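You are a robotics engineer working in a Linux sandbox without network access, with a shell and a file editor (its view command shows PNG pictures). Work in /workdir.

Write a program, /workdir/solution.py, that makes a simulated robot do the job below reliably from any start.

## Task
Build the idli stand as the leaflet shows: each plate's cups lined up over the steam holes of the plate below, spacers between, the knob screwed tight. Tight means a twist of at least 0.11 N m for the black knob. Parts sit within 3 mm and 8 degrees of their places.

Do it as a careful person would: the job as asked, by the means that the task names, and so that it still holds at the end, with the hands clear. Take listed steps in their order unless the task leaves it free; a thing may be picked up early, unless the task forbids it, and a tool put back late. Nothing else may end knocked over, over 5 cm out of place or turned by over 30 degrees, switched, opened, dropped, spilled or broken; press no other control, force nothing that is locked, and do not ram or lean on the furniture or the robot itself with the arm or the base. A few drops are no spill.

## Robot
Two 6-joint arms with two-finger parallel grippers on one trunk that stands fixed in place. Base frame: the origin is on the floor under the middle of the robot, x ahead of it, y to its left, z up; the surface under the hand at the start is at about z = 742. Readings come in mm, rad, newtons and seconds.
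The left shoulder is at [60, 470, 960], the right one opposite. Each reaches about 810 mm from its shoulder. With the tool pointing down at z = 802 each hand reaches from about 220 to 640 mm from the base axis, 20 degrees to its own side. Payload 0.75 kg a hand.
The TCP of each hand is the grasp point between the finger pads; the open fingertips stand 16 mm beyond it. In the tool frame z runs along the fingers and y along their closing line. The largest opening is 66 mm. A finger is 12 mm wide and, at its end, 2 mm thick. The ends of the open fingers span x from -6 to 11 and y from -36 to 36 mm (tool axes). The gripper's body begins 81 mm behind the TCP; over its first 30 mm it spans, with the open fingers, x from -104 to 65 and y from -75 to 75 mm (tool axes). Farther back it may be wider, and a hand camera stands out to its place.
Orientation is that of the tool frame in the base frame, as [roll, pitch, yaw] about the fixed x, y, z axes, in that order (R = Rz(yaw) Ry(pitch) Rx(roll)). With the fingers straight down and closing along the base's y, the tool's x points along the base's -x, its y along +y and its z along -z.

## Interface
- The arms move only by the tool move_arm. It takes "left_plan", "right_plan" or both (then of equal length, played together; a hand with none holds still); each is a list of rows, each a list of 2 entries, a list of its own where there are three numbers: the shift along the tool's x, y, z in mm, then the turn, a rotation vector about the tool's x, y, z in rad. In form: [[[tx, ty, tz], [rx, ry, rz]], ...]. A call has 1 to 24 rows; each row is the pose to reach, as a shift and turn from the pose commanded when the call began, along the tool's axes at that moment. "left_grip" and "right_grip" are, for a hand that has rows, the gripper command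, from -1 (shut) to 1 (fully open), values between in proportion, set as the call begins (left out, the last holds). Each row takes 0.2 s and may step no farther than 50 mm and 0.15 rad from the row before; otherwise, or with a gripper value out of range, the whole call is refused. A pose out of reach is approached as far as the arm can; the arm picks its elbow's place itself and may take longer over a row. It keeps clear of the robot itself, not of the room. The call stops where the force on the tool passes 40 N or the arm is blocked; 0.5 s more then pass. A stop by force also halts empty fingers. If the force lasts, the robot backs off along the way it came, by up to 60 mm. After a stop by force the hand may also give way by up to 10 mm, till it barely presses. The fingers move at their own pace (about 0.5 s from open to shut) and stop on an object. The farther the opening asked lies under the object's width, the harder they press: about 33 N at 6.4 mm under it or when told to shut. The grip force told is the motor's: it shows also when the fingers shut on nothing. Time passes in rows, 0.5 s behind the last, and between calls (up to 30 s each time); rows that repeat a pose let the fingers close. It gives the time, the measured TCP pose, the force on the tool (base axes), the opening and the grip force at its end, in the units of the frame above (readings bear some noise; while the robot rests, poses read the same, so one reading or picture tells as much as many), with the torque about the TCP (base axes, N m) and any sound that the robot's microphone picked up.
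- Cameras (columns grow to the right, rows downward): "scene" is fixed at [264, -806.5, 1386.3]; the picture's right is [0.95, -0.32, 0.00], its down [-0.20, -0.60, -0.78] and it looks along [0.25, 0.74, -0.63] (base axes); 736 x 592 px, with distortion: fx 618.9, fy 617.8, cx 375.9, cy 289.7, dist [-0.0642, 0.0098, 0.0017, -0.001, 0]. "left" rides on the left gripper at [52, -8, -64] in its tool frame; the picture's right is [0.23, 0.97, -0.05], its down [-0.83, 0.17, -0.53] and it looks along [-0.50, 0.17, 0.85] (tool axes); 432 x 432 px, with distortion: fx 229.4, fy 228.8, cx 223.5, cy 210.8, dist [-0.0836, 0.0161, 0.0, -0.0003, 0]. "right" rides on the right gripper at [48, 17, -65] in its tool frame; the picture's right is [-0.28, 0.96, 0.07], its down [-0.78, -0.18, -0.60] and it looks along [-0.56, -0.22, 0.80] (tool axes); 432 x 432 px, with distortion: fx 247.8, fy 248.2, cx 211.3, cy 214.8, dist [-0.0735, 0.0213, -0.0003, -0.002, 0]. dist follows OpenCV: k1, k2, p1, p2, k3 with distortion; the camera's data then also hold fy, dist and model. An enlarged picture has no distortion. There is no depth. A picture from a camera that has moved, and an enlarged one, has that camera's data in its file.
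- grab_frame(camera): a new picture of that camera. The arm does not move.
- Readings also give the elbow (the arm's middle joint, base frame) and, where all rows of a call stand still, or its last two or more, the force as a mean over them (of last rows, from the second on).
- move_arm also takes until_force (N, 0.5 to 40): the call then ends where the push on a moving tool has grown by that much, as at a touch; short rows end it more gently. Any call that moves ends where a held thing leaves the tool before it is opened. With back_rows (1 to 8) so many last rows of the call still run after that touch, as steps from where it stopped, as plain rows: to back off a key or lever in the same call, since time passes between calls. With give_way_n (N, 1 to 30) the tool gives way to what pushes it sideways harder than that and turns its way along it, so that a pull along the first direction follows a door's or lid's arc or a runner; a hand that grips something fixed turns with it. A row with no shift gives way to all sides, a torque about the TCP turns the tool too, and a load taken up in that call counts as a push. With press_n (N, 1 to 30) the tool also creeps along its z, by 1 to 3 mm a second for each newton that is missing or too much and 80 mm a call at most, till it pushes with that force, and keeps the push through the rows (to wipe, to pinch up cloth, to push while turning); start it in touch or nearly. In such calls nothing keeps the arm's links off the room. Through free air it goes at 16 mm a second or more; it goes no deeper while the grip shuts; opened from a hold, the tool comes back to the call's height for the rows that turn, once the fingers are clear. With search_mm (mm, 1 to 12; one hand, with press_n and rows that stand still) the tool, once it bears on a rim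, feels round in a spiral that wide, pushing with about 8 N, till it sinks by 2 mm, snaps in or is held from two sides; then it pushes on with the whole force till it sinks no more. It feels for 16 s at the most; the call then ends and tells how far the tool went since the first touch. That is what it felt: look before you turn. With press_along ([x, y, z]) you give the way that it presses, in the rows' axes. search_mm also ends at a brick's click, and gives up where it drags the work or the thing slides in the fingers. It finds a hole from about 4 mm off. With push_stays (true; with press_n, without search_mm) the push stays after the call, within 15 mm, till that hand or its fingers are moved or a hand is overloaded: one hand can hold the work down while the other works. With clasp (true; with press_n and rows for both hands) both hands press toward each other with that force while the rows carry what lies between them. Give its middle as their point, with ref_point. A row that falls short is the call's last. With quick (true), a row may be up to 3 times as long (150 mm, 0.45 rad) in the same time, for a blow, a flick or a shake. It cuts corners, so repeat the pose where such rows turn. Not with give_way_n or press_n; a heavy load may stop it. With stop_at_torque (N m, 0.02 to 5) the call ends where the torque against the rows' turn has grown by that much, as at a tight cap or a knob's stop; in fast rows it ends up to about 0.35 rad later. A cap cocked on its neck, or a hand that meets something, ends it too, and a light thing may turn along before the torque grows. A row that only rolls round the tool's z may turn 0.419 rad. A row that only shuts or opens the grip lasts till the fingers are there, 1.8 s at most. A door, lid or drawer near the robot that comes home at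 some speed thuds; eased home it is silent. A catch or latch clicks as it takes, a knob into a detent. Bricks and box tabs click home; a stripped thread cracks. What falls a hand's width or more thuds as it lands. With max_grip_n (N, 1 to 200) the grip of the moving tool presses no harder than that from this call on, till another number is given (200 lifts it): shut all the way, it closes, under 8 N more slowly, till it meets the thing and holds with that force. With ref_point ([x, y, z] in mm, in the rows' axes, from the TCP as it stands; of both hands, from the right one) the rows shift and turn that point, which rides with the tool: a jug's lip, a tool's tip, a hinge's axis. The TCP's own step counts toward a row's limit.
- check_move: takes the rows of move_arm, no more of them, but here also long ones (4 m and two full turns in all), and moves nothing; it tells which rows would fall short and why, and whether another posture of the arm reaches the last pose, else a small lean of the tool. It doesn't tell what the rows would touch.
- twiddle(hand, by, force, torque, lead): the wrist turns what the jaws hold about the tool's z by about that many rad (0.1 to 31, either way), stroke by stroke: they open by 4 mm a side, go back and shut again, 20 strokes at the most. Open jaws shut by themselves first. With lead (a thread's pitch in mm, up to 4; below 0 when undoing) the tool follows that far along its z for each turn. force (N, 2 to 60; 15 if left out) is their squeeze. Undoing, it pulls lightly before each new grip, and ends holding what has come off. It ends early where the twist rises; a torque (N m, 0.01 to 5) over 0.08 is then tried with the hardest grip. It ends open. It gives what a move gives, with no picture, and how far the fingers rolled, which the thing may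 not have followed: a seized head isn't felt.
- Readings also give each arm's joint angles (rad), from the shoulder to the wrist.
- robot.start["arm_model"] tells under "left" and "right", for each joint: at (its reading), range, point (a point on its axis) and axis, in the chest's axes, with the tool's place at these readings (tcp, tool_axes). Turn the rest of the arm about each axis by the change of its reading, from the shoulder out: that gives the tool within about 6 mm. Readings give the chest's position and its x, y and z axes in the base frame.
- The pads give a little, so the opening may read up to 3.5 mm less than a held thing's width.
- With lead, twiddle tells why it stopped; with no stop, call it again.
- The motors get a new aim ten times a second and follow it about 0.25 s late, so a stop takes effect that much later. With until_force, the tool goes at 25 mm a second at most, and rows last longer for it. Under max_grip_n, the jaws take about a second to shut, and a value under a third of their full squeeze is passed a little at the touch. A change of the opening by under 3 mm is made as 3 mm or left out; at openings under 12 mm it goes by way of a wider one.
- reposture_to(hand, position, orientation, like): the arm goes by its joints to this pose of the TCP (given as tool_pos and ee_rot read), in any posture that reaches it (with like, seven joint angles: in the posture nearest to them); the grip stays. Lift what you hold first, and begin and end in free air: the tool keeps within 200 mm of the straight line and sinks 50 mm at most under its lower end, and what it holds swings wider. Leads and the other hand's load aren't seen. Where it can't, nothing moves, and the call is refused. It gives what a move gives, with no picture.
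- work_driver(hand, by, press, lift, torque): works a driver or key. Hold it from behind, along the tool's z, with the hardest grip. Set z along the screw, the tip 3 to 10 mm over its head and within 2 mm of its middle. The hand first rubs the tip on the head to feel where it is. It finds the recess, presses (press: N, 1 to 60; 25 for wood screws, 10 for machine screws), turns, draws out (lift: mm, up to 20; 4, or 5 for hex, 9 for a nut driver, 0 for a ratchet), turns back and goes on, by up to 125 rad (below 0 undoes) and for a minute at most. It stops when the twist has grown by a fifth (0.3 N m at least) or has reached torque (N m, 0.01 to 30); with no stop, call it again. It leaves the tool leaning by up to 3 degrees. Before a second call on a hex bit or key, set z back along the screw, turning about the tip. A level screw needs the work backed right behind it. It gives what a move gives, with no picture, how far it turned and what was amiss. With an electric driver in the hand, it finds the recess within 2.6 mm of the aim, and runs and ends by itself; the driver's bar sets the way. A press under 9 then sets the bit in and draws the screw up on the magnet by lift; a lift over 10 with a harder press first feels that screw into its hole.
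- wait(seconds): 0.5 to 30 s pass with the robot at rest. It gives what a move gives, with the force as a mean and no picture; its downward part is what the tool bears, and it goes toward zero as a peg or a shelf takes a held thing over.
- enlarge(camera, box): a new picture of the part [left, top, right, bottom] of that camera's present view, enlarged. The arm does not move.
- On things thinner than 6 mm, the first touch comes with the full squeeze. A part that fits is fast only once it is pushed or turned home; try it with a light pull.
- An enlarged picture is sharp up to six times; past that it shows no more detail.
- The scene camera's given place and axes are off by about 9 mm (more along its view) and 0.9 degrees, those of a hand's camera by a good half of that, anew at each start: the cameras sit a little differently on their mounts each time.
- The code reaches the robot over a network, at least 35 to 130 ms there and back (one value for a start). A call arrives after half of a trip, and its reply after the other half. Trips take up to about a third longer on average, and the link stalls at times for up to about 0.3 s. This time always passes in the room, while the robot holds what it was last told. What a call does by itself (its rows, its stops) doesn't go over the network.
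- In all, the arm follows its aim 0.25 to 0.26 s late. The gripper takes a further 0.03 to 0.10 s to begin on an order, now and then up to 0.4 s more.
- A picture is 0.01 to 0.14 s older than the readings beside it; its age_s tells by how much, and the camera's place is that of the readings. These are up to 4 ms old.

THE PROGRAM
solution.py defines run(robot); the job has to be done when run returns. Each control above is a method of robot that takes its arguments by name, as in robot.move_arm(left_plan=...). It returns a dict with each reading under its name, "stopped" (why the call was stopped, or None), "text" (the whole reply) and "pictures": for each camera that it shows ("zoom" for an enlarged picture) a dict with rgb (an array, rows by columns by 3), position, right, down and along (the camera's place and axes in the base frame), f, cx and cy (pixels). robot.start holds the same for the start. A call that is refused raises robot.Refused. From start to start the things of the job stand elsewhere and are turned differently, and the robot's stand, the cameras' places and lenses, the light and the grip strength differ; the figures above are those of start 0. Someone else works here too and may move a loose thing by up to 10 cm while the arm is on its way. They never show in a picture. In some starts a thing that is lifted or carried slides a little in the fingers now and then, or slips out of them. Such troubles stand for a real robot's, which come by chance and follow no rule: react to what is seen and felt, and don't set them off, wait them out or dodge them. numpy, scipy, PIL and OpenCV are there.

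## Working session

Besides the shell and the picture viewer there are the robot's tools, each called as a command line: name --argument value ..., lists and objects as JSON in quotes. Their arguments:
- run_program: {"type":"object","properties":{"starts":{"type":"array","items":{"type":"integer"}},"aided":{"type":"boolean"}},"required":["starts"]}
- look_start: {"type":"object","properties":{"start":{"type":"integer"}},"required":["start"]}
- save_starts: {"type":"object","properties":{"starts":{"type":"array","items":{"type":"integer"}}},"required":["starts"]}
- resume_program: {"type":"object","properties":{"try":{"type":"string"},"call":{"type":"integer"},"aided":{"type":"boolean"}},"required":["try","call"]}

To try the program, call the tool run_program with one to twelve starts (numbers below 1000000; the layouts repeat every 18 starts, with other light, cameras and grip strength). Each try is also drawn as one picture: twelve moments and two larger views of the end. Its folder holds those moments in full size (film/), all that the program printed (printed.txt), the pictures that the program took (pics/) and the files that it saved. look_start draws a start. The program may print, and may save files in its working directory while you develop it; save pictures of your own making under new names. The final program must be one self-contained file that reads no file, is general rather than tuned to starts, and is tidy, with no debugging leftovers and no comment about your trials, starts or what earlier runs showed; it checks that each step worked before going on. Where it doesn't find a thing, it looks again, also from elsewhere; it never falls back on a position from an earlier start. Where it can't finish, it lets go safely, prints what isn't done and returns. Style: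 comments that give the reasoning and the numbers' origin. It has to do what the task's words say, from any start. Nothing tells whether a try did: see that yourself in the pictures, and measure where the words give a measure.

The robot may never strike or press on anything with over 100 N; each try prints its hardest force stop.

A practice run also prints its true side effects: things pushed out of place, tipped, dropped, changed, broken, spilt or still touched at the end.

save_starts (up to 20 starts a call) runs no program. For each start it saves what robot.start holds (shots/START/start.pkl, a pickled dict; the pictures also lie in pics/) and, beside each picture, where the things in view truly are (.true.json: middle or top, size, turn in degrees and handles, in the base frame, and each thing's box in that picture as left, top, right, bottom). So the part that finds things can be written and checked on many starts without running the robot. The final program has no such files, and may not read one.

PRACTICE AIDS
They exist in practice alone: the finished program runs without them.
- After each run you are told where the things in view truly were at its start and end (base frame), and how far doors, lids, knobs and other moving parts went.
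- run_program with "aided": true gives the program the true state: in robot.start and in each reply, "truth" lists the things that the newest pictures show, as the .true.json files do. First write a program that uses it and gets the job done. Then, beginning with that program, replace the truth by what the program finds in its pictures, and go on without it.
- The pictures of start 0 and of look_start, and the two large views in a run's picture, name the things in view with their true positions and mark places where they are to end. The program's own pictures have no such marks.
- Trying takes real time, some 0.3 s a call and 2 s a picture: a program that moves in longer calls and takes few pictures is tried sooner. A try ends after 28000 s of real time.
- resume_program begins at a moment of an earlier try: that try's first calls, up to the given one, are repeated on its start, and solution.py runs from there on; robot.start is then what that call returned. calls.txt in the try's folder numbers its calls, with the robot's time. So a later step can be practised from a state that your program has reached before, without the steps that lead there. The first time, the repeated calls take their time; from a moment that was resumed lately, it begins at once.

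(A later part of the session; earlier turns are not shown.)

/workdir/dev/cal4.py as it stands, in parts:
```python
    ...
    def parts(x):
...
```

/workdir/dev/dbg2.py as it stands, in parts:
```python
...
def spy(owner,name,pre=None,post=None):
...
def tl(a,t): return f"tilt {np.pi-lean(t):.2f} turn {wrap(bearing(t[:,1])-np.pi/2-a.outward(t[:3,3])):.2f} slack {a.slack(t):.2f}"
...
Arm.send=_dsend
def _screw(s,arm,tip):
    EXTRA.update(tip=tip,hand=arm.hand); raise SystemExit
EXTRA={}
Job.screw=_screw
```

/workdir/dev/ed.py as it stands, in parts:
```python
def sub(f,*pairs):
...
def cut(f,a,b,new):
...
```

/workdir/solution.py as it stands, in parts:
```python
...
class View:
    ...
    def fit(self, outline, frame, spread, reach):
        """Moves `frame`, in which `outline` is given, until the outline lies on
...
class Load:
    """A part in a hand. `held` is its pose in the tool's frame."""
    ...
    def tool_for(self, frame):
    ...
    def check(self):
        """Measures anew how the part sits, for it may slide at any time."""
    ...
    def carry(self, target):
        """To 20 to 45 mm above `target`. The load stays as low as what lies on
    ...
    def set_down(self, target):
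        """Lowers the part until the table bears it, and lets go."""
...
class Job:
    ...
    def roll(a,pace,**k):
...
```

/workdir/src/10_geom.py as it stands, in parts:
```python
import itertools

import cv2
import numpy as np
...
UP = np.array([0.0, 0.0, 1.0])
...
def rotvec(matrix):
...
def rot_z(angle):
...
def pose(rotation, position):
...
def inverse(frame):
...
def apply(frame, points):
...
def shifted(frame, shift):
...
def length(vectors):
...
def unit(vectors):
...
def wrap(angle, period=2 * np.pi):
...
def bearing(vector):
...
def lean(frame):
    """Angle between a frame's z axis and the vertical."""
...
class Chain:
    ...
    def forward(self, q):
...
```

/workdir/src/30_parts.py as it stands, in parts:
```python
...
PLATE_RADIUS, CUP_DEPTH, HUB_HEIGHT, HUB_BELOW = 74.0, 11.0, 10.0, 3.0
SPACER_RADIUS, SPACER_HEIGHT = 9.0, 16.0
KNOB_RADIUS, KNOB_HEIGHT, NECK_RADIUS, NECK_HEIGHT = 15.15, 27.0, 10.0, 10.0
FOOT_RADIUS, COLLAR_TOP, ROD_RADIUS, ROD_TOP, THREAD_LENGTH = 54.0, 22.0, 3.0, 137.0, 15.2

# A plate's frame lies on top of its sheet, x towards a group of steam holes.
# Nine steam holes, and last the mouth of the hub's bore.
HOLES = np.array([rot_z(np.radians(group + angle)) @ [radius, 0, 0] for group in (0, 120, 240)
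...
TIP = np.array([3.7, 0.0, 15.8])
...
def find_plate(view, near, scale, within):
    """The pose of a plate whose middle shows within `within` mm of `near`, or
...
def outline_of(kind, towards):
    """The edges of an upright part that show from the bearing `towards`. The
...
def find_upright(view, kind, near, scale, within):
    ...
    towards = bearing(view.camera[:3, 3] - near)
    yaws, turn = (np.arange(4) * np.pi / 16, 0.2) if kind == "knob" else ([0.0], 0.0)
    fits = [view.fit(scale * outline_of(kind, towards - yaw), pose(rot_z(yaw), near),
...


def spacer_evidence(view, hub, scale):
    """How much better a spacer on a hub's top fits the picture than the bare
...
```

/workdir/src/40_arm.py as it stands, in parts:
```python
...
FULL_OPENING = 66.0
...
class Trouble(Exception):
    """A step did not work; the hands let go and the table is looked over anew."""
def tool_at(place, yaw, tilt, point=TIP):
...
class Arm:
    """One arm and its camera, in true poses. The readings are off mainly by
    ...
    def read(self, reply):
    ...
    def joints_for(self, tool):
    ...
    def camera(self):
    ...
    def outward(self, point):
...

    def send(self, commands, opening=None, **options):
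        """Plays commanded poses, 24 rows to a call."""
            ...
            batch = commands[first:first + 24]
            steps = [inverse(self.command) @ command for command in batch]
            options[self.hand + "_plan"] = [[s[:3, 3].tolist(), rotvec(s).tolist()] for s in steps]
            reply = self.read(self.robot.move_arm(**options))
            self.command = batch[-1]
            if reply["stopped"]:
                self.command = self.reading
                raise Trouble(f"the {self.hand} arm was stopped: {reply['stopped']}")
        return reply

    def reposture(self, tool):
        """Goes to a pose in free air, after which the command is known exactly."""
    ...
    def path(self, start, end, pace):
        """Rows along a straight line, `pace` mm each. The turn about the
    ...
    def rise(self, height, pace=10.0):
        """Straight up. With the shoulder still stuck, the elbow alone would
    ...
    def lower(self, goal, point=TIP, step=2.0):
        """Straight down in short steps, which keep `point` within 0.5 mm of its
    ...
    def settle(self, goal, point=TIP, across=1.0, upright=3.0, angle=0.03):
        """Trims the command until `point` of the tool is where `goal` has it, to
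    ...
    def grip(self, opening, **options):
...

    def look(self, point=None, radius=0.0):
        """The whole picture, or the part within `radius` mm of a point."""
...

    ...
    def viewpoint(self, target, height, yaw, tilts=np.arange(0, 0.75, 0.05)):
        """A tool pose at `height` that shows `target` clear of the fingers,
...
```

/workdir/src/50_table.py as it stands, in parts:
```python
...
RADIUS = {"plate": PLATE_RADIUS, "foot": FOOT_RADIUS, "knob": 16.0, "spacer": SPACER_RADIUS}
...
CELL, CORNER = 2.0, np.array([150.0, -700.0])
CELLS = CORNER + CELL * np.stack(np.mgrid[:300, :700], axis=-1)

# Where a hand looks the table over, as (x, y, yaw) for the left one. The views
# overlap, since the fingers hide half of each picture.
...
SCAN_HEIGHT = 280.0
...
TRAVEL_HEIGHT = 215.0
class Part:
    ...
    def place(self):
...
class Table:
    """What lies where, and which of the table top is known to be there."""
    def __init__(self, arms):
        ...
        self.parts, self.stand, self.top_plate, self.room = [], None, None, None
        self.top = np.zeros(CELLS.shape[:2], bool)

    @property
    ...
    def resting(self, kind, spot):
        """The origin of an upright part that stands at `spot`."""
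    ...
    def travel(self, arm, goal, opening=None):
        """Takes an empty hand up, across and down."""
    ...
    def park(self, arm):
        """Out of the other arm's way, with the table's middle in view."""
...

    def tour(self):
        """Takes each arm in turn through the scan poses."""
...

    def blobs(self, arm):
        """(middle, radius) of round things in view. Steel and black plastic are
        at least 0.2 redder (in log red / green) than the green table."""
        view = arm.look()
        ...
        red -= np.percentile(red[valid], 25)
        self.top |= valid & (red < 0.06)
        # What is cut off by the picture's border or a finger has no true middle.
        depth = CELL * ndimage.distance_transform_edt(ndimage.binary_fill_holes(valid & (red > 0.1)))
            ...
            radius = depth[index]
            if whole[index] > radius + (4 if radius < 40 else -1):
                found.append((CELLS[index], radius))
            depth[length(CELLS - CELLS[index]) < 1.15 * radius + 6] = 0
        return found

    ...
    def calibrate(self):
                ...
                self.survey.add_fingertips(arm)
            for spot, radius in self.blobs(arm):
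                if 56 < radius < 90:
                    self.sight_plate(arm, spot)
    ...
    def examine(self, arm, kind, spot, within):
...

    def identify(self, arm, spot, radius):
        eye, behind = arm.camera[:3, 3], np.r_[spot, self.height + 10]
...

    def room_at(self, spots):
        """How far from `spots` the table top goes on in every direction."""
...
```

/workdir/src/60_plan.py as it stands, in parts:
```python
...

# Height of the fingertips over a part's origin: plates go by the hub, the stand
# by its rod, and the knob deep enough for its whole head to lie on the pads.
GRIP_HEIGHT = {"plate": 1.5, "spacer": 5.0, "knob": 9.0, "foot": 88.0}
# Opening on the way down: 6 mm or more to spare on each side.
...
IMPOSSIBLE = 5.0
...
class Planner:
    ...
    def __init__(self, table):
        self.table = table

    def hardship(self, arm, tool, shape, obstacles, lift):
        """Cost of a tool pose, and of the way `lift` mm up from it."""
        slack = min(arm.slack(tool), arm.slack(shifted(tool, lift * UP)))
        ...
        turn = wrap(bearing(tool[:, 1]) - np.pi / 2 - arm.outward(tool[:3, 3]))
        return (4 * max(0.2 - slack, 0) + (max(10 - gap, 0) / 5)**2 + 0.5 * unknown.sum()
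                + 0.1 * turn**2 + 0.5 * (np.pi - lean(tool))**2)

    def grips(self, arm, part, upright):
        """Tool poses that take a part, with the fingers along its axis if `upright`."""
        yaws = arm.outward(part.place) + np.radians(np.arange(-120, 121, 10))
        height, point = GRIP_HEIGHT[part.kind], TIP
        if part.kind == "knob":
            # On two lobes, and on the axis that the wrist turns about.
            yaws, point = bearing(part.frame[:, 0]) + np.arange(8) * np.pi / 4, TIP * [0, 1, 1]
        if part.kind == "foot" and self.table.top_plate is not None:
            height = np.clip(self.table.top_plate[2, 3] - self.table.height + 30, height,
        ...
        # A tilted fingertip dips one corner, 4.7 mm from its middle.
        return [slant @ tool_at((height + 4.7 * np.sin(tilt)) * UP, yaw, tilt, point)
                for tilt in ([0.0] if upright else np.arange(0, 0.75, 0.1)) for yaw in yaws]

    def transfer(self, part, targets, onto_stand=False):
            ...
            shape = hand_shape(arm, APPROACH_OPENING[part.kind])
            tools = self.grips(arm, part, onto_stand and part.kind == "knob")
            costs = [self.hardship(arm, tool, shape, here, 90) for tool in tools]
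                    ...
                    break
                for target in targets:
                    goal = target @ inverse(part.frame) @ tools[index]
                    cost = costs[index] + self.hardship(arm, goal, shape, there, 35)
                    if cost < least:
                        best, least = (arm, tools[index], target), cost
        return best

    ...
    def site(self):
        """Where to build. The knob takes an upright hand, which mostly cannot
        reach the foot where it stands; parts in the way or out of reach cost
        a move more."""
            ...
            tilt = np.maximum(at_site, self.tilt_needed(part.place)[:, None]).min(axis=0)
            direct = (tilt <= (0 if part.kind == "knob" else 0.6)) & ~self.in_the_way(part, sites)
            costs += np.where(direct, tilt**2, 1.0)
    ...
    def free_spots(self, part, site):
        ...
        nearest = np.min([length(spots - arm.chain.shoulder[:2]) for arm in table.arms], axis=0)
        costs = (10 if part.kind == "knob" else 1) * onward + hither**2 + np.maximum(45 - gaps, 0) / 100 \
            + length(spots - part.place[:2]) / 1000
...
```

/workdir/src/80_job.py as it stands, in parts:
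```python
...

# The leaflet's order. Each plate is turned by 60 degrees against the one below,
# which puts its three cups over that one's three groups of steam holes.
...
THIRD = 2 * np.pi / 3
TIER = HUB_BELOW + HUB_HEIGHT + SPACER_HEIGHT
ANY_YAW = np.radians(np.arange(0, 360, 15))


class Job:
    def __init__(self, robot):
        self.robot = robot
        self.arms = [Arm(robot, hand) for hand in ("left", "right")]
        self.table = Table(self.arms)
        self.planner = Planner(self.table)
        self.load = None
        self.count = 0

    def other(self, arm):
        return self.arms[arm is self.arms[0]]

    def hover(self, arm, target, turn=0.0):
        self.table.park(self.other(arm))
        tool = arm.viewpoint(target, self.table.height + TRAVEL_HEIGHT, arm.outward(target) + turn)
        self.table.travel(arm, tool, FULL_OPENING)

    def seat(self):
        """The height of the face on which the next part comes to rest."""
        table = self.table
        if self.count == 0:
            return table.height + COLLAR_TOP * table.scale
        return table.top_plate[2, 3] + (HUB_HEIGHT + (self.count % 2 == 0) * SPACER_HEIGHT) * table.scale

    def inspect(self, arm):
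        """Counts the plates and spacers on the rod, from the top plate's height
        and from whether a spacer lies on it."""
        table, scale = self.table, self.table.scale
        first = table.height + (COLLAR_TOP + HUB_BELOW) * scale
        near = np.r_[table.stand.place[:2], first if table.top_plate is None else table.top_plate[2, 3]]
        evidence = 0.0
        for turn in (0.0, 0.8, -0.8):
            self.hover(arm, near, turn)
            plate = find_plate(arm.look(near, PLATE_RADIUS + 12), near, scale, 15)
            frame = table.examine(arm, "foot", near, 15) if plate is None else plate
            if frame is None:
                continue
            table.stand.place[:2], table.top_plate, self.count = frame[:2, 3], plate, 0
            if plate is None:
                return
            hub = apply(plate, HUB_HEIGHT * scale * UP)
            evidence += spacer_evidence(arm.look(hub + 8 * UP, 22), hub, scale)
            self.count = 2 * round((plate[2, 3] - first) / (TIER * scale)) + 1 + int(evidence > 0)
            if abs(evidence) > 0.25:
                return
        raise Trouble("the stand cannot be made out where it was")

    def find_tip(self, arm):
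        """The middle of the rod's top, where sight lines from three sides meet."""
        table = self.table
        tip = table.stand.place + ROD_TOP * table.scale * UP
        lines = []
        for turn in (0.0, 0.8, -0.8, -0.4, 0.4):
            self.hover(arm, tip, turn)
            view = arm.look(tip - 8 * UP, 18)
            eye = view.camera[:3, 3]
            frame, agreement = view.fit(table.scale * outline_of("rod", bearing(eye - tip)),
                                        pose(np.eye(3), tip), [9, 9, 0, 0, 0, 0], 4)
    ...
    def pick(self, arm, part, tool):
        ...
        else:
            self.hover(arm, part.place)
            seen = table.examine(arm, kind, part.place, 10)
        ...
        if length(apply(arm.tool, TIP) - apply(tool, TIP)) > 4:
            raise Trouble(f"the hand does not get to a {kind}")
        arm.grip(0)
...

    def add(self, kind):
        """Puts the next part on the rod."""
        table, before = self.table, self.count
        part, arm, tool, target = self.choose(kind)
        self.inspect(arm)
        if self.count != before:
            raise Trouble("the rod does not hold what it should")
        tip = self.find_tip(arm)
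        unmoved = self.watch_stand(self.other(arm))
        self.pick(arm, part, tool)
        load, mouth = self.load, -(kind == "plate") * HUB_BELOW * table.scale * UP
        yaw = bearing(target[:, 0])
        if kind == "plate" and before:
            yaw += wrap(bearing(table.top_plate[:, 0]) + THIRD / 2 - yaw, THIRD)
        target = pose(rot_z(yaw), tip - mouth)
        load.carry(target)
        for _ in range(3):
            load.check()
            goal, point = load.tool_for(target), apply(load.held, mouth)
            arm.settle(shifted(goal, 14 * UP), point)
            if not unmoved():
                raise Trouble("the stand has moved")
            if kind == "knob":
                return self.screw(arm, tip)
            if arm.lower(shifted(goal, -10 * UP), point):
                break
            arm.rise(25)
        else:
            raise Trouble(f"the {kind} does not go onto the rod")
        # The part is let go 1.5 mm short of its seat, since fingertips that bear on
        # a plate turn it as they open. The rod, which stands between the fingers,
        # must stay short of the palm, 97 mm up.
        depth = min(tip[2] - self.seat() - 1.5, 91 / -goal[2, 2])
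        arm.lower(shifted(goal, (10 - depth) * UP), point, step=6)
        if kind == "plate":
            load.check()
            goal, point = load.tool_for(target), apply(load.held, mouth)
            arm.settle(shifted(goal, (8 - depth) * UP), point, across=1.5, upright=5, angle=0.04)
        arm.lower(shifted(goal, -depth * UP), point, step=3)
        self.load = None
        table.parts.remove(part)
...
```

```bash
cd /workdir
cat > /tmp/e.py <<'EOF'
import sys; sys.path.insert(0,'/workdir/dev')
from ed import *
sub('40_arm.py','''            if reply["stopped"]:
                self.command = self.reading
                raise Trouble(f"the {self.hand} arm was stopped: {reply['stopped']}")
        return reply
''','''            reason = reply["stopped"] or "out of reach" in reply["text"] and "out of reach"
            if reason:
                self.command = self.reading
                if "stop_at_torque" in options and "torque" in reason:
                    break
                raise Trouble(f"the {self.hand} arm did not finish a move ({reason})")
        return reply

    def reaches(self, tool):
        """Whether the controller lets the hand come down to a pose."""
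        commands = [self.chain.forward(self.joints_for(shifted(tool, lift * UP))) for lift in (200, 0)]
        reply = self.robot.check_move(**{self.hand + "_plan": self.rows(commands)})
        return "fall short" not in reply["text"]
''','''            steps = [inverse(self.command) @ command for command in batch]
            options[self.hand + "_plan"] = [[s[:3, 3].tolist(), rotvec(s).tolist()] for s in steps]
''','''            options[self.hand + "_plan"] = self.rows(batch)
''','''    def send(self''','''    def rows(self, commands):
        steps = [inverse(self.command) @ command for command in commands]
        return [[step[:3, 3].tolist(), rotvec(step).tolist()] for step in steps]

    def send(self''','''    def look(self''','''    def roll(self, angle, pace, **options):
        """Turns the last joint alone; clockwise seen from above is positive."""
        turns = np.linspace(0, angle, int(abs(angle) / pace) + 2)[1:]
        return self.send([self.command @ pose(rot_z(turn), np.zeros(3)) for turn in turns], **options)

    def bear_down(self, force):
        """Pushes down with about `force` N. Shoulder and elbow give by 1 rad for
        230 N m; leading each by its own lever keeps the push vertical."""
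        joints = self.chain.joints(self.reading)
        lever = length((self.reading[:3, 3] - self.chain.shoulder)[:2])
        joints[1] += force * lever / 230e3
        joints[2] += force * (lever - self.chain.upper * np.sin(joints[1] + self.chain.crank)) / 230e3
        self.send([self.chain.forward(joints)] * 2)

    def twist(self):
        """The last joint's torque in N m, friction included, as a mean."""
        return -np.mean([self.robot.wait(seconds=0.5)[self.hand + "_moment"] for _ in range(2)], axis=0) \\
            @ self.reading[:3, 2]

    def look(self''')

sub('50_table.py','''# Where a hand looks''','''# Clear of the robot's platform in front and of the leaflet behind.
WORKSPACE = (CELLS[..., 0] > 200) & (CELLS[..., 0] < 690) & (np.abs(CELLS[..., 1]) < 620)

# Where a hand looks''','''        self.top = np.zeros(CELLS.shape[:2], bool)
''','''        # Cells seen green ever, seen green in this scan, and seen covered in this scan.
        self.top, self.bare, self.covered = np.zeros((3,) + WORKSPACE.shape, bool)
''','''    def tour(self):''','''    def other(self, arm):
        return self.arms[arm is self.arms[0]]

    def nearest_arm(self, spot):
        return self.arms[int(spot[1] < 0)]

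    def hover(self, arm, target, turn=0.0, height=TRAVEL_HEIGHT):
        """Brings `target` into view, from `turn` rad off the arm's direction."""
        self.park(self.other(arm))
        self.travel(arm, arm.viewpoint(target, self.height + height, arm.outward(target) + turn), FULL_OPENING)

    def tour(self):''','''        """(middle, radius) of round things in view. Steel and black plastic are
        at least 0.2 redder (in log red / green) than the green table."""''','''        """(middle, radius, seen whole) of round things in view. Steel and black
        plastic are at least 0.2 redder (in log red / green) than the green table."""''',
'''        self.top |= valid & (red < 0.06)
''','''        self.bare |= valid & (red < 0.06)
        self.covered |= valid & (red > 0.1)
        self.top |= self.bare
''','''            if whole[index] > radius + (4 if radius < 40 else -1):
                found.append((CELLS[index], radius))
''','''            if WORKSPACE[index]:
                found.append((CELLS[index], radius, whole[index] > radius + (4 if radius < 40 else -1)))
''','''            for spot, radius in self.blobs(arm):
                if 56 < radius < 90:''','''            for spot, radius, whole in self.blobs(arm):
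                if whole and 56 < radius < 90:''')
cut('50_table.py','    def identify(','    def room_at(','''    def identify(self, arm, spot, radius, whole):
        eye, behind = arm.camera[:3, 3], np.r_[spot, self.height + 10]
        sight = unit(behind - eye)
        for part in self.parts:
            if length(np.cross(sight, part.place + 5 * UP - eye)) < RADIUS[part.kind] + 4:
                return None
        for kind in ("foot", "knob", "spacer"):
            if whole and 0.6 < radius / RADIUS[kind] < (1.1 if kind == "foot" else 1.4):
                frame = self.examine(arm, kind, spot, 8 + RADIUS[kind] / 4)
                if frame is not None:
                    return Part(kind, frame)
        if radius > 40:
            # A plate may lie on the table or 110 mm up the rod: search from half way.
            near = behind + 45 * sight / sight[2]
            frame = find_plate(arm.look(near, PLATE_RADIUS + 35), near, self.scale, 45)
            return None if frame is None else Part("plate", frame)
        return None

    def note_parts(self, arm):
        for blob in self.blobs(arm):
            part = self.identify(arm, *blob)
            if part is not None and all(length(part.place - known.place) > 8 for known in self.parts):
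                self.parts.append(part)

    def stand_seen(self):
        """What shows of the stand, the bare foot or else the highest level
        plate, and how many plates it holds."""
        feet = [part for part in self.parts if part.kind == "foot"]
        raised = [part for part in self.parts if part.kind == "plate"
                  and part.place[2] > self.height + 18 and lean(part.frame) < 0.08]
        if feet or not raised:
            return next(iter(feet), None), 0
        top = max(raised, key=lambda part: part.place[2])
        return top, self.tier(top.frame)

    def tier(self, plate):
        """Which plate on the rod this is, counted from 1."""
        return round(((plate[2, 3] - self.height) / self.scale - COLLAR_TOP - HUB_BELOW) / TIER) + 1

    def unexplained(self, visited):
        """The middle of the largest patch that never showed bare table and holds
        no known part. Patches seen covered go before those not seen at all."""
        reach = np.min([length(CELLS - arm.chain.shoulder[:2]) for arm in self.arms], axis=0)
        patches = WORKSPACE & (reach < 740) & ~self.bare
        for spot, radius in visited + [(part.place[:2], RADIUS[part.kind] + 4) for part in self.parts]:
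            patches &= length(CELLS - spot) > radius
        for cells in (patches & self.covered, patches):
            depth = CELL * ndimage.distance_transform_edt(cells)
            if depth.max() > 4:
                return CELLS[np.unravel_index(depth.argmax(), depth.shape)]
        return None

    def scan(self, count):
        """Finds the stand and the loose parts, `count` parts being on the rod.
        While any is missing, looks closer wherever it might be."""
        self.parts, visited = [], []
        self.bare[:] = self.covered[:] = False
        for arm in self.tour():
            self.note_parts(arm)
        for turn in (0.0, 0.7, -0.7) * 4:
            stand, plates = self.stand_seen()
            missing = Counter(ORDER[max(count, 2 * plates - 1):]) \\
                - Counter(part.kind for part in self.parts if part is not stand)
            spot = self.unexplained(visited)
            if spot is None or stand is not None and not missing:
                break
            arm = self.nearest_arm(spot)
            self.hover(arm, np.r_[spot, self.height + 20], turn, SCAN_HEIGHT)
            self.note_parts(arm)
            visited.append((spot, 50))
        stand, plates = self.stand_seen()
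        if stand is None:
            raise Trouble("the stand is not to be seen")
        self.parts.remove(stand)
        self.stand = Part("foot", pose(np.eye(3), self.resting("foot", stand.place)))
        self.top_plate = stand.frame if plates else None
        self.room = CELL * ndimage.distance_transform_edt(
            np.pad(ndimage.binary_fill_holes(self.top), 1))[1:-1, 1:-1]

''')
sub('10_geom.py','import itertools\n','import itertools\nfrom collections import Counter\n')
sub('30_parts.py','''
# A plate's frame''','''TIER = HUB_BELOW + HUB_HEIGHT + SPACER_HEIGHT
# The knob slips this far over the rod before its thread takes.
KNOB_LEAD_IN = 10.5

# The leaflet's order. Each plate is turned by 60 degrees against the one below,
# which puts its three cups over that one's three groups of steam holes.
ORDER = ("plate", "spacer", "plate", "spacer", "plate", "spacer", "plate", "knob")
THIRD = 2 * np.pi / 3

# A plate's frame''')

sub('60_plan.py','''# Height of the fingertips over a part's origin: plates go by the hub, the stand
# by its rod, and the knob deep enough for its whole head to lie on the pads.
GRIP_HEIGHT = {"plate": 1.5, "spacer": 5.0, "knob": 9.0, "foot": 88.0}''','''# Height of the fingertips over a part's origin: plates go by the hub, the stand
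# by its rod, and the knob deep enough for its whole head to lie on the pads.
GRIP_HEIGHT = {"plate": 1.5, "spacer": 5.0, "knob": 9.5, "foot": 88.0}''',
'''        self.table = table

''','''        self.table = table
        self.failed_grips = []

''','''        return (4 * max(0.2 - slack, 0) + (max(10 - gap, 0) / 5)**2 + 0.5 * unknown.sum()
''','''        failures = sum(length(failed[:3, 3] - tool[:3, 3]) < 30 and length(rotvec(inverse(failed) @ tool)) < 0.3
                       for failed in self.failed_grips)
        return (4 * max(0.2 - slack, 0) + (max(10 - gap, 0) / 5)**2 + 0.5 * unknown.sum() + failures
''','''    def grips(self, arm, part, upright):
        """Tool poses that take a part, with the fingers along its axis if `upright`."""''','''    def allowed(self, arm, tool):
        """Near the robot's platform the controller may hold the hand back."""
        if tool[0, 3] > 310:
            return True
        self.table.park(self.table.other(arm))
        return arm.reaches(shifted(tool, [-6, 0, -5]))

    def grips(self, arm, part, tilts=np.arange(-0.3, 0.75, 0.1), point=TIP):
        """Tool poses that take a part with `point` of the tool on its axis."""''',
'''        height, point = GRIP_HEIGHT[part.kind], TIP
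        if part.kind == "knob":
            # On two lobes, and on the axis that the wrist turns about.
            yaws, point = bearing(part.frame[:, 0]) + np.arange(8) * np.pi / 4, TIP * [0, 1, 1]
''','''        height = GRIP_HEIGHT[part.kind]
        if part.kind == "knob":
            yaws = bearing(part.frame[:, 0]) + np.arange(8) * LOBE
''','''        return [slant @ tool_at((height + 4.7 * np.sin(tilt)) * UP, yaw, tilt, point)
                for tilt in ([0.0] if upright else np.arange(0, 0.75, 0.1)) for yaw in yaws]
''','''        return [slant @ tool_at((height + 4.7 * abs(np.sin(tilt))) * UP, yaw, tilt, point)
                for tilt in tilts for yaw in yaws]

    def grip_on_rod(self, part, **choices):
        """The best (arm, tool pose) for a part that is on the rod."""
        obstacles = self.table.obstacles([self.table.stand])
        ways = [(self.hardship(arm, tool, hand_shape(arm, 44), obstacles, 30), arm, tool)
                for arm in self.table.arms for tool in self.grips(arm, part, **choices)]
        cost, arm, tool = min(ways, key=lambda way: way[0])
        if cost > IMPOSSIBLE:
            raise Trouble(f"no arm gets at the {part.kind} on the rod")
        return arm, tool
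''','self.grips(arm, part, onto_stand and part.kind == "knob")','self.grips(arm, part)',
'''                for target in targets:
                    goal = target @ inverse(part.frame) @ tools[index]
                    cost = costs[index] + self.hardship(arm, goal, shape, there, 35)
                    if cost < least:
                        best, least = (arm, tools[index], target), cost
''','''                goals = [target @ inverse(part.frame) @ tools[index] for target in targets]
                totals = [costs[index] + self.hardship(arm, goal, shape, there, 35) for goal in goals]
                end = int(np.argmin(totals))
                if totals[end] < least and self.allowed(arm, tools[index]) and self.allowed(arm, goals[end]):
                    best, least = (arm, tools[index], targets[end]), totals[end]
''','(tilt <= (0 if part.kind == "knob" else 0.6))','(tilt <= 0.6)','(10 if part.kind == "knob" else 1) * onward','onward',
'''"""Where to build. The knob takes an upright hand, which mostly cannot
        reach the foot where it stands;''','''"""Where to build. Screwing takes an upright hand, which mostly cannot
        reach the foot where it stands;''')
sub('30_parts.py','''FOOT_RADIUS, COLLAR''','''LOBE = np.pi / 4
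FOOT_RADIUS, COLLAR''','np.arange(4) * np.pi / 16','np.arange(4) * LOBE / 4')

cut('80_job.py','# The leaflet','    def seat(','''ANY_YAW = np.radians(np.arange(0, 360, 15))
# The task asks for 0.11 N m; the reading scatters by 0.02 and friction by as much.
TIGHT = 0.2
# How far the last joint is turned each way; the controller stops it at 2.97 rad.
WRIST_LIMIT = 2.8


class Job:
    def __init__(self, robot):
        self.robot = robot
        self.arms = [Arm(robot, hand) for hand in ("left", "right")]
        self.table = Table(self.arms)
        self.planner = Planner(self.table)
        self.load = None
        # Parts on the rod, the knob's pose there, and the yaw still owed to the top plate.
        self.count, self.knob, self.due_yaw = 0, None, None

''')
cut('80_job.py','    def seat(','    def find_tip(','''    def seat(self):
        """The height at which the next part's underside comes to rest."""
        table = self.table
        if self.count == 0:
            return table.height + COLLAR_TOP * table.scale
        if ORDER[self.count] == "knob":
            return table.height + (ROD_TOP - KNOB_LEAD_IN) * table.scale
        return table.top_plate[2, 3] + (HUB_HEIGHT + (self.count % 2 == 0) * SPACER_HEIGHT) * table.scale

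    def inspect(self, arm):
        """Counts the parts on the rod, from the top plate's height and from
        whether a spacer or the knob sits on it."""
        table, scale = self.table, self.table.scale
        near = table.stand.place + COLLAR_TOP * UP
        if table.top_plate is not None:
            near[2] = table.top_plate[2, 3]
        evidence = 0.0
        for turn in (0.0, 0.8, -0.8):
            table.hover(arm, near, turn)
            plate = find_plate(arm.look(near, PLATE_RADIUS + 12), near, scale, 15)
            frame = table.examine(arm, "foot", near, 15) if plate is None else plate
            if frame is None:
                continue
            table.stand.place[:2], table.top_plate, self.count = frame[:2, 3], plate, 0
            if plate is None:
                return
            hub, self.count = apply(plate, HUB_HEIGHT * scale * UP), 2 * table.tier(plate) - 1
            if not 0 < self.count < len(ORDER) or lean(plate) > 0.08:
                self.count = 0
            elif ORDER[self.count] == "knob":
                self.knob, agreement = knob_on_hub(arm.look(hub + 16 * UP, 30), hub, scale)
                evidence += 2 * (agreement - 0.38)
            else:
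                evidence += spacer_evidence(arm.look(hub + 8 * UP, 22), hub, scale)
            if abs(evidence) > 0.25:
                self.count += int(evidence > 0)
                return
        raise Trouble("the stand cannot be made out where it was")

''')
s=open('/workdir/src/30_parts.py').read()
open('/workdir/src/30_parts.py','w').write(s+'''

def knob_on_hub(view, hub, scale):
    """Pose and agreement of the knob, some mm above a hub's top."""
    towards = bearing(view.camera[:3, 3] - hub)
    fits = [view.fit(scale * outline_of("knob", towards - yaw), pose(rot_z(yaw), hub + 2 * UP),
                     [0.1, 0.1, 5, 0, 0, 0.2], 4) for yaw in np.arange(4) * LOBE / 4]
    return max(fits, key=lambda fit: fit[1])
''')
cut('80_job.py','    def add(self',None,'''    def add(self, kind):
        """Puts the next part on the rod."""
        table, before = self.table, self.count
        part, arm, tool, target = self.choose(kind)
        self.inspect(arm)
        if self.count != before:
            raise Trouble("the rod does not hold what it should")
        tip = self.find_tip(arm)
        unmoved = self.watch_stand(table.other(arm))
        self.pick(arm, part, tool)
        load, mouth = self.load, -(kind == "plate") * HUB_BELOW * table.scale * UP
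        yaw = bearing(target[:, 0])
        if kind == "plate" and before:
            yaw += wrap(bearing(table.top_plate[:, 0]) + THIRD / 2 - yaw, THIRD)
        target = pose(rot_z(yaw), tip - mouth)
        load.carry(target)
        for _ in range(3):
            load.check()
            goal, point = load.tool_for(target), apply(load.held, mouth)
            arm.settle(shifted(goal, 14 * UP), point)
            if not unmoved():
                raise Trouble("the stand has moved")
            if arm.lower(shifted(goal, -7 * UP), point):
                break
            arm.rise(25)
        else:
            raise Trouble(f"the {kind} does not go onto the rod")
        # From here on the rod keeps the part, whatever happens.
        self.load, self.due_yaw = None, yaw if kind == "plate" and before else None
        table.parts.remove(part)
        # The part is let go 1.5 mm short of its seat, since fingertips that bear on
        # a plate turn it as they open. The rod, which stands between the fingers,
        # must stay short of the palm, 97 mm up.
        depth = min(tip[2] - self.seat() - 1.5, 91 / -goal[2, 2])
        arm.lower(shifted(goal, (10 - depth) * UP), point, step=6)
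        if self.due_yaw is not None:
            load.check()
            goal, point = load.tool_for(target), apply(load.held, mouth)
            arm.settle(shifted(goal, (8 - depth) * UP), point, across=1.5, upright=5, angle=0.04)
        arm.lower(shifted(goal, -depth * UP), point, step=3)
        arm.grip(44)
        arm.rise(depth + 30, pace=15)
        if kind == "plate":
            table.top_plate = shifted(target, (self.seat() - tip[2]) * UP)
        self.inspect(arm)
        if self.count != before + 1:
            raise Trouble(f"the {kind} is not seen on the rod")

    def take_on_rod(self, arm, tool, opening):
        """Brings the open fingers down along the rod to `tool`."""
        table = self.table
        above = table.height + (ROD_TOP + KNOB_HEIGHT) * table.scale - apply(tool, TIP)[2]
        table.park(table.other(arm))
        table.travel(arm, shifted(tool, (above + 25) * UP), opening)
        arm.settle(shifted(tool, above * UP), upright=5, angle=0.02)
        arm.lower(shifted(tool, 8 * UP), step=6)
        arm.lower(tool, step=3)
        if length(apply(arm.tool, TIP) - apply(tool, TIP)) > 4:
            raise Trouble("the hand does not get down the rod")

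    def align(self):
        """Turns the top plate if it is more than half the allowed 8 degrees off."""
        table = self.table
        for _ in range(3):
            error = wrap(self.due_yaw - bearing(table.top_plate[:, 0]), THIRD)
            if abs(error) < np.radians(4):
                self.due_yaw = None
                return
            plate = Part("plate", table.top_plate)
            arm, tool = self.planner.grip_on_rod(plate)
            self.take_on_rod(arm, tool, APPROACH_OPENING["plate"])
            arm.grip(0)
            load = Load(table, arm, plate)
            arm.rise(8)
            load.check()
            goal = load.tool_for(pose(rot_z(bearing(plate.frame[:, 0]) + error), plate.place))
            arm.settle(shifted(goal, 7 * UP), load.held[:3, 3], across=1.5, upright=4)
            arm.lower(shifted(goal, 1.5 * UP), load.held[:3, 3])
            arm.grip(44)
            self.inspect(arm)
        raise Trouble("the top plate does not stay lined up")

    def tighten(self, arm):
        """Turns the knob on in small steps until the twist is TIGHT. The table's
        friction alone holds the stand against only 0.13 N m, so the hand bears
        down on it; above 20 N the pads would slide off. Returns the twist."""
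        arm.grip(44)
        arm.roll(-LOBE * ((arm.chain.joints(arm.command)[5] + WRIST_LIMIT - 0.1) // LOBE) - 0.1, 0.35)
        arm.roll(0.1, 0.03)
        friction = (arm.twist() + arm.twist()) / 2
        arm.grip(0)
        twists = [0.0]
        for force in (9, 14):
            arm.bear_down(force)
            # Past its seat the knob takes 0.4 N m for each rad.
            for _ in range(12):
                arm.roll(0.06, 0.03)
                twists.append(arm.twist() - friction)
                if min(twists[-2:]) > TIGHT - 0.02:
                    break
            if not 0.08 < min(twists[-2:]) <= TIGHT - 0.02:
                break
        arm.bear_down(-2)
        return min(twists[-2:])

    def screw(self):
        """Runs the knob down, about five turns, in strokes of the last joint."""
        table = self.table
        # The fingers go on two lobes, with the wrist's axis on the rod's.
        arm, tool = self.planner.grip_on_rod(Part("knob", self.knob), tilts=[0.0], point=TIP * [0, 1, 1])
        self.take_on_rod(arm, tool, 50)
        for _ in range(14):
            arm.grip(0)
            if not 20 < arm.opening < 34:
                raise Trouble("the knob is not between the fingers")
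            arm.bear_down(0)
            stroke = WRIST_LIMIT - arm.chain.joints(arm.command)[5]
            if arm.roll(stroke, 0.12, stop_at_torque=0.08)["stopped"]:
                self.twist = max(self.twist, self.tighten(arm))
            arm.grip(44)
            if self.twist > TIGHT - 0.02:
                break
            arm.roll(-LOBE * ((arm.chain.joints(arm.command)[5] + WRIST_LIMIT) // LOBE), 0.35)
        arm.rise(45)
        self.inspect(arm)
        gap = self.knob[2, 3] - apply(table.top_plate, HUB_HEIGHT * table.scale * UP)[2]
        if self.count < len(ORDER) or gap > 2.5 or self.twist <= TIGHT - 0.02:
            raise Trouble("the knob is not screwed home")

    def build(self):
        table = self.table
        was = table.stand
        table.scan(self.count)
        if was is None or length(was.place - table.stand.place) > 10:
            self.due_yaw = None
        self.inspect(table.nearest_arm(table.stand.place))
        if self.count % 2 and self.due_yaw is not None:
            self.align()
        self.arrange()
        while self.count < len(ORDER):
            self.add(ORDER[self.count])
            if self.due_yaw is not None:
                self.align()
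        self.screw()

    def free_hands(self):
        load, self.load = self.load, None
        if load is not None and load.arm.opening > 3:
            load.arm.rise(30)
            load.carry(load.part.frame)
            load.set_down(load.part.frame)
        for arm in self.arms:
            arm.grip(max(arm.opening, 44))
            self.table.park(arm)
            arm.reposture(arm.tool)

    def do(self):
        self.table.calibrate()
        for _ in range(6):
            try:
                self.build()
                return self.free_hands()
            except Trouble as trouble:
                print(f"Looking the table over again: {trouble}.")
                self.free_hands()
''')
sub('80_job.py','self.hover(arm, tip','table.hover(arm, tip','self.hover(arm, part','table.hover(arm, part','''            raise Trouble(f"the hand does not get to''','''            self.planner.failed_grips.append(tool)
            raise Trouble(f"the hand does not get to''','self.count, self.knob, self.due_yaw = 0, None, None\n','self.count, self.knob, self.due_yaw = 0, None, None\n        self.twist = 0.0\n')
s=open('/workdir/dev/dbg2.py').read()
s=s[:s.index('def _screw')]+'''EXTRA={}
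spy(Job,'screw',lambda s:'=========== ',lambda r,s:f"twist {s.twist:.3f} gap {s.knob[2,3]-s.table.top_plate[2,3]-10*s.table.scale:.1f}")
spy(Job,'tighten',None,lambda r,*a:'%.3f'%r)
spy(Arm,'twist',None,lambda r,*a:'%.3f'%r)
spy(Arm,'reaches',None,lambda r,a,t:f"{'yes' if r else 'no'} {tl(a,t)}")
spy(globals(),'knob_on_hub',None,lambda r,v,h,s:f"{r[0][:3,3]-h} {r[1]:.2f}")
spy(Job,'align',lambda s:'error %.1f'%np.degrees(wrap(s.due_yaw-bearing(s.table.top_plate[:,0]),THIRD)))
spy(Table,'unexplained',None,lambda r,*a:str(r))
'''
open('/workdir/dev/dbg2.py','w').write(s)
EOF
python /tmp/e.py && ./mk.sh dev/dbg.py dev/dbg2.py && python -m pyflakes solution.py 2>/dev/null | head
```

```text
1669 solution.py
```

run_program --starts '[2,4]' --aided true

```text
start 2: the program ran to its end; ended at 1337 s after 1159 calls; force stops 0; side effects: none; picture: runs/022_start2/film.png
truly, at the start (base frame, mm): idli stand foot middle [434.0, 27.0, 805.0], turned -97.0 degrees; idli plate middle [502.0, 210.0, 748.0], turned -94.0 degrees; steel spacer middle [346.0, 157.0, 746.0], turned 97.0 degrees; idli plate middle [465.0, -170.0, 748.0], turned -27.0 degrees; steel spacer middle [278.0, 67.0, 746.0], turned -84.0 degrees; idli plate middle [363.0, 339.0, 748.0], turned -14.0 degrees; steel spacer middle [332.0, -162.0, 746.0], turned -104.0 degrees; idli plate middle [366.0, -333.0, 748.0], turned -74.0 degrees; black knob middle [320.0, -83.0, 751.0], turned 75.0 degrees
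truly, at the end (base frame, mm): idli stand foot middle [370.0, -58.0, 805.0], turned -158.0 degrees; idli plate middle [369.0, -58.0, 790.0], turned 120.0 degrees; steel spacer middle [370.0, -58.0, 837.0], turned 2.0 degrees; idli plate middle [370.0, -58.0, 762.0], turned -50.0 degrees; steel spacer middle [370.0, -58.0, 780.0], turned -106.0 degrees; idli plate middle [370.0, -58.0, 847.0], turned -176.0 degrees; steel spacer middle [370.0, -58.0, 808.0], turned 174.0 degrees; idli plate middle [369.0, -58.0, 819.0], turned -72.0 degrees; black knob middle [370.0, -58.0, 872.0], turned 95.0 degrees

start 4: the program ran to its end; ended at 1235 s after 1005 calls; force stops 2, the hardest at 59 N; side effects: the hand isn't clear of wr idli knob; wr idli knob was turned back after it was tightened; picture: runs/022_start4/film.png
truly, at the start (base frame, mm): idli stand foot middle [441.0, -75.0, 806.0], turned -90.0 degrees; idli plate middle [486.0, 115.0, 750.0], turned -106.0 degrees; steel spacer middle [349.0, 80.0, 747.0], turned -152.0 degrees; idli plate middle [451.0, -254.0, 750.0], turned -40.0 degrees; steel spacer middle [227.0, -8.0, 747.0], turned -55.0 degrees; idli plate middle [319.0, 258.0, 750.0], turned 12.0 degrees; steel spacer middle [327.0, -189.0, 747.0], turned 34.0 degrees; idli plate middle [351.0, -399.0, 750.0], turned -79.0 degrees; black knob middle [287.0, -113.0, 753.0], turned -78.0 degrees
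truly, at the end (base frame, mm): idli stand foot middle [422.0, -135.0, 806.0], turned 59.0 degrees; idli plate middle [423.0, -135.0, 791.0], turned 26.0 degrees; steel spacer middle [423.0, -135.0, 809.0], turned -69.0 degrees; idli plate middle [423.0, -135.0, 763.0], turned 114.0 degrees; steel spacer middle [423.0, -135.0, 837.0], turned -169.0 degrees; idli plate middle [422.0, -135.0, 848.0], turned -85.0 degrees; steel spacer middle [423.0, -135.0, 781.0], turned 151.0 degrees; idli plate middle [423.0, -135.0, 819.0], turned 53.0 degrees; black knob middle [422.0, -135.0, 874.0], turned -136.0 degrees; leaflet middle [736.0, 87.0, 868.0], turned -76.0 degrees
```

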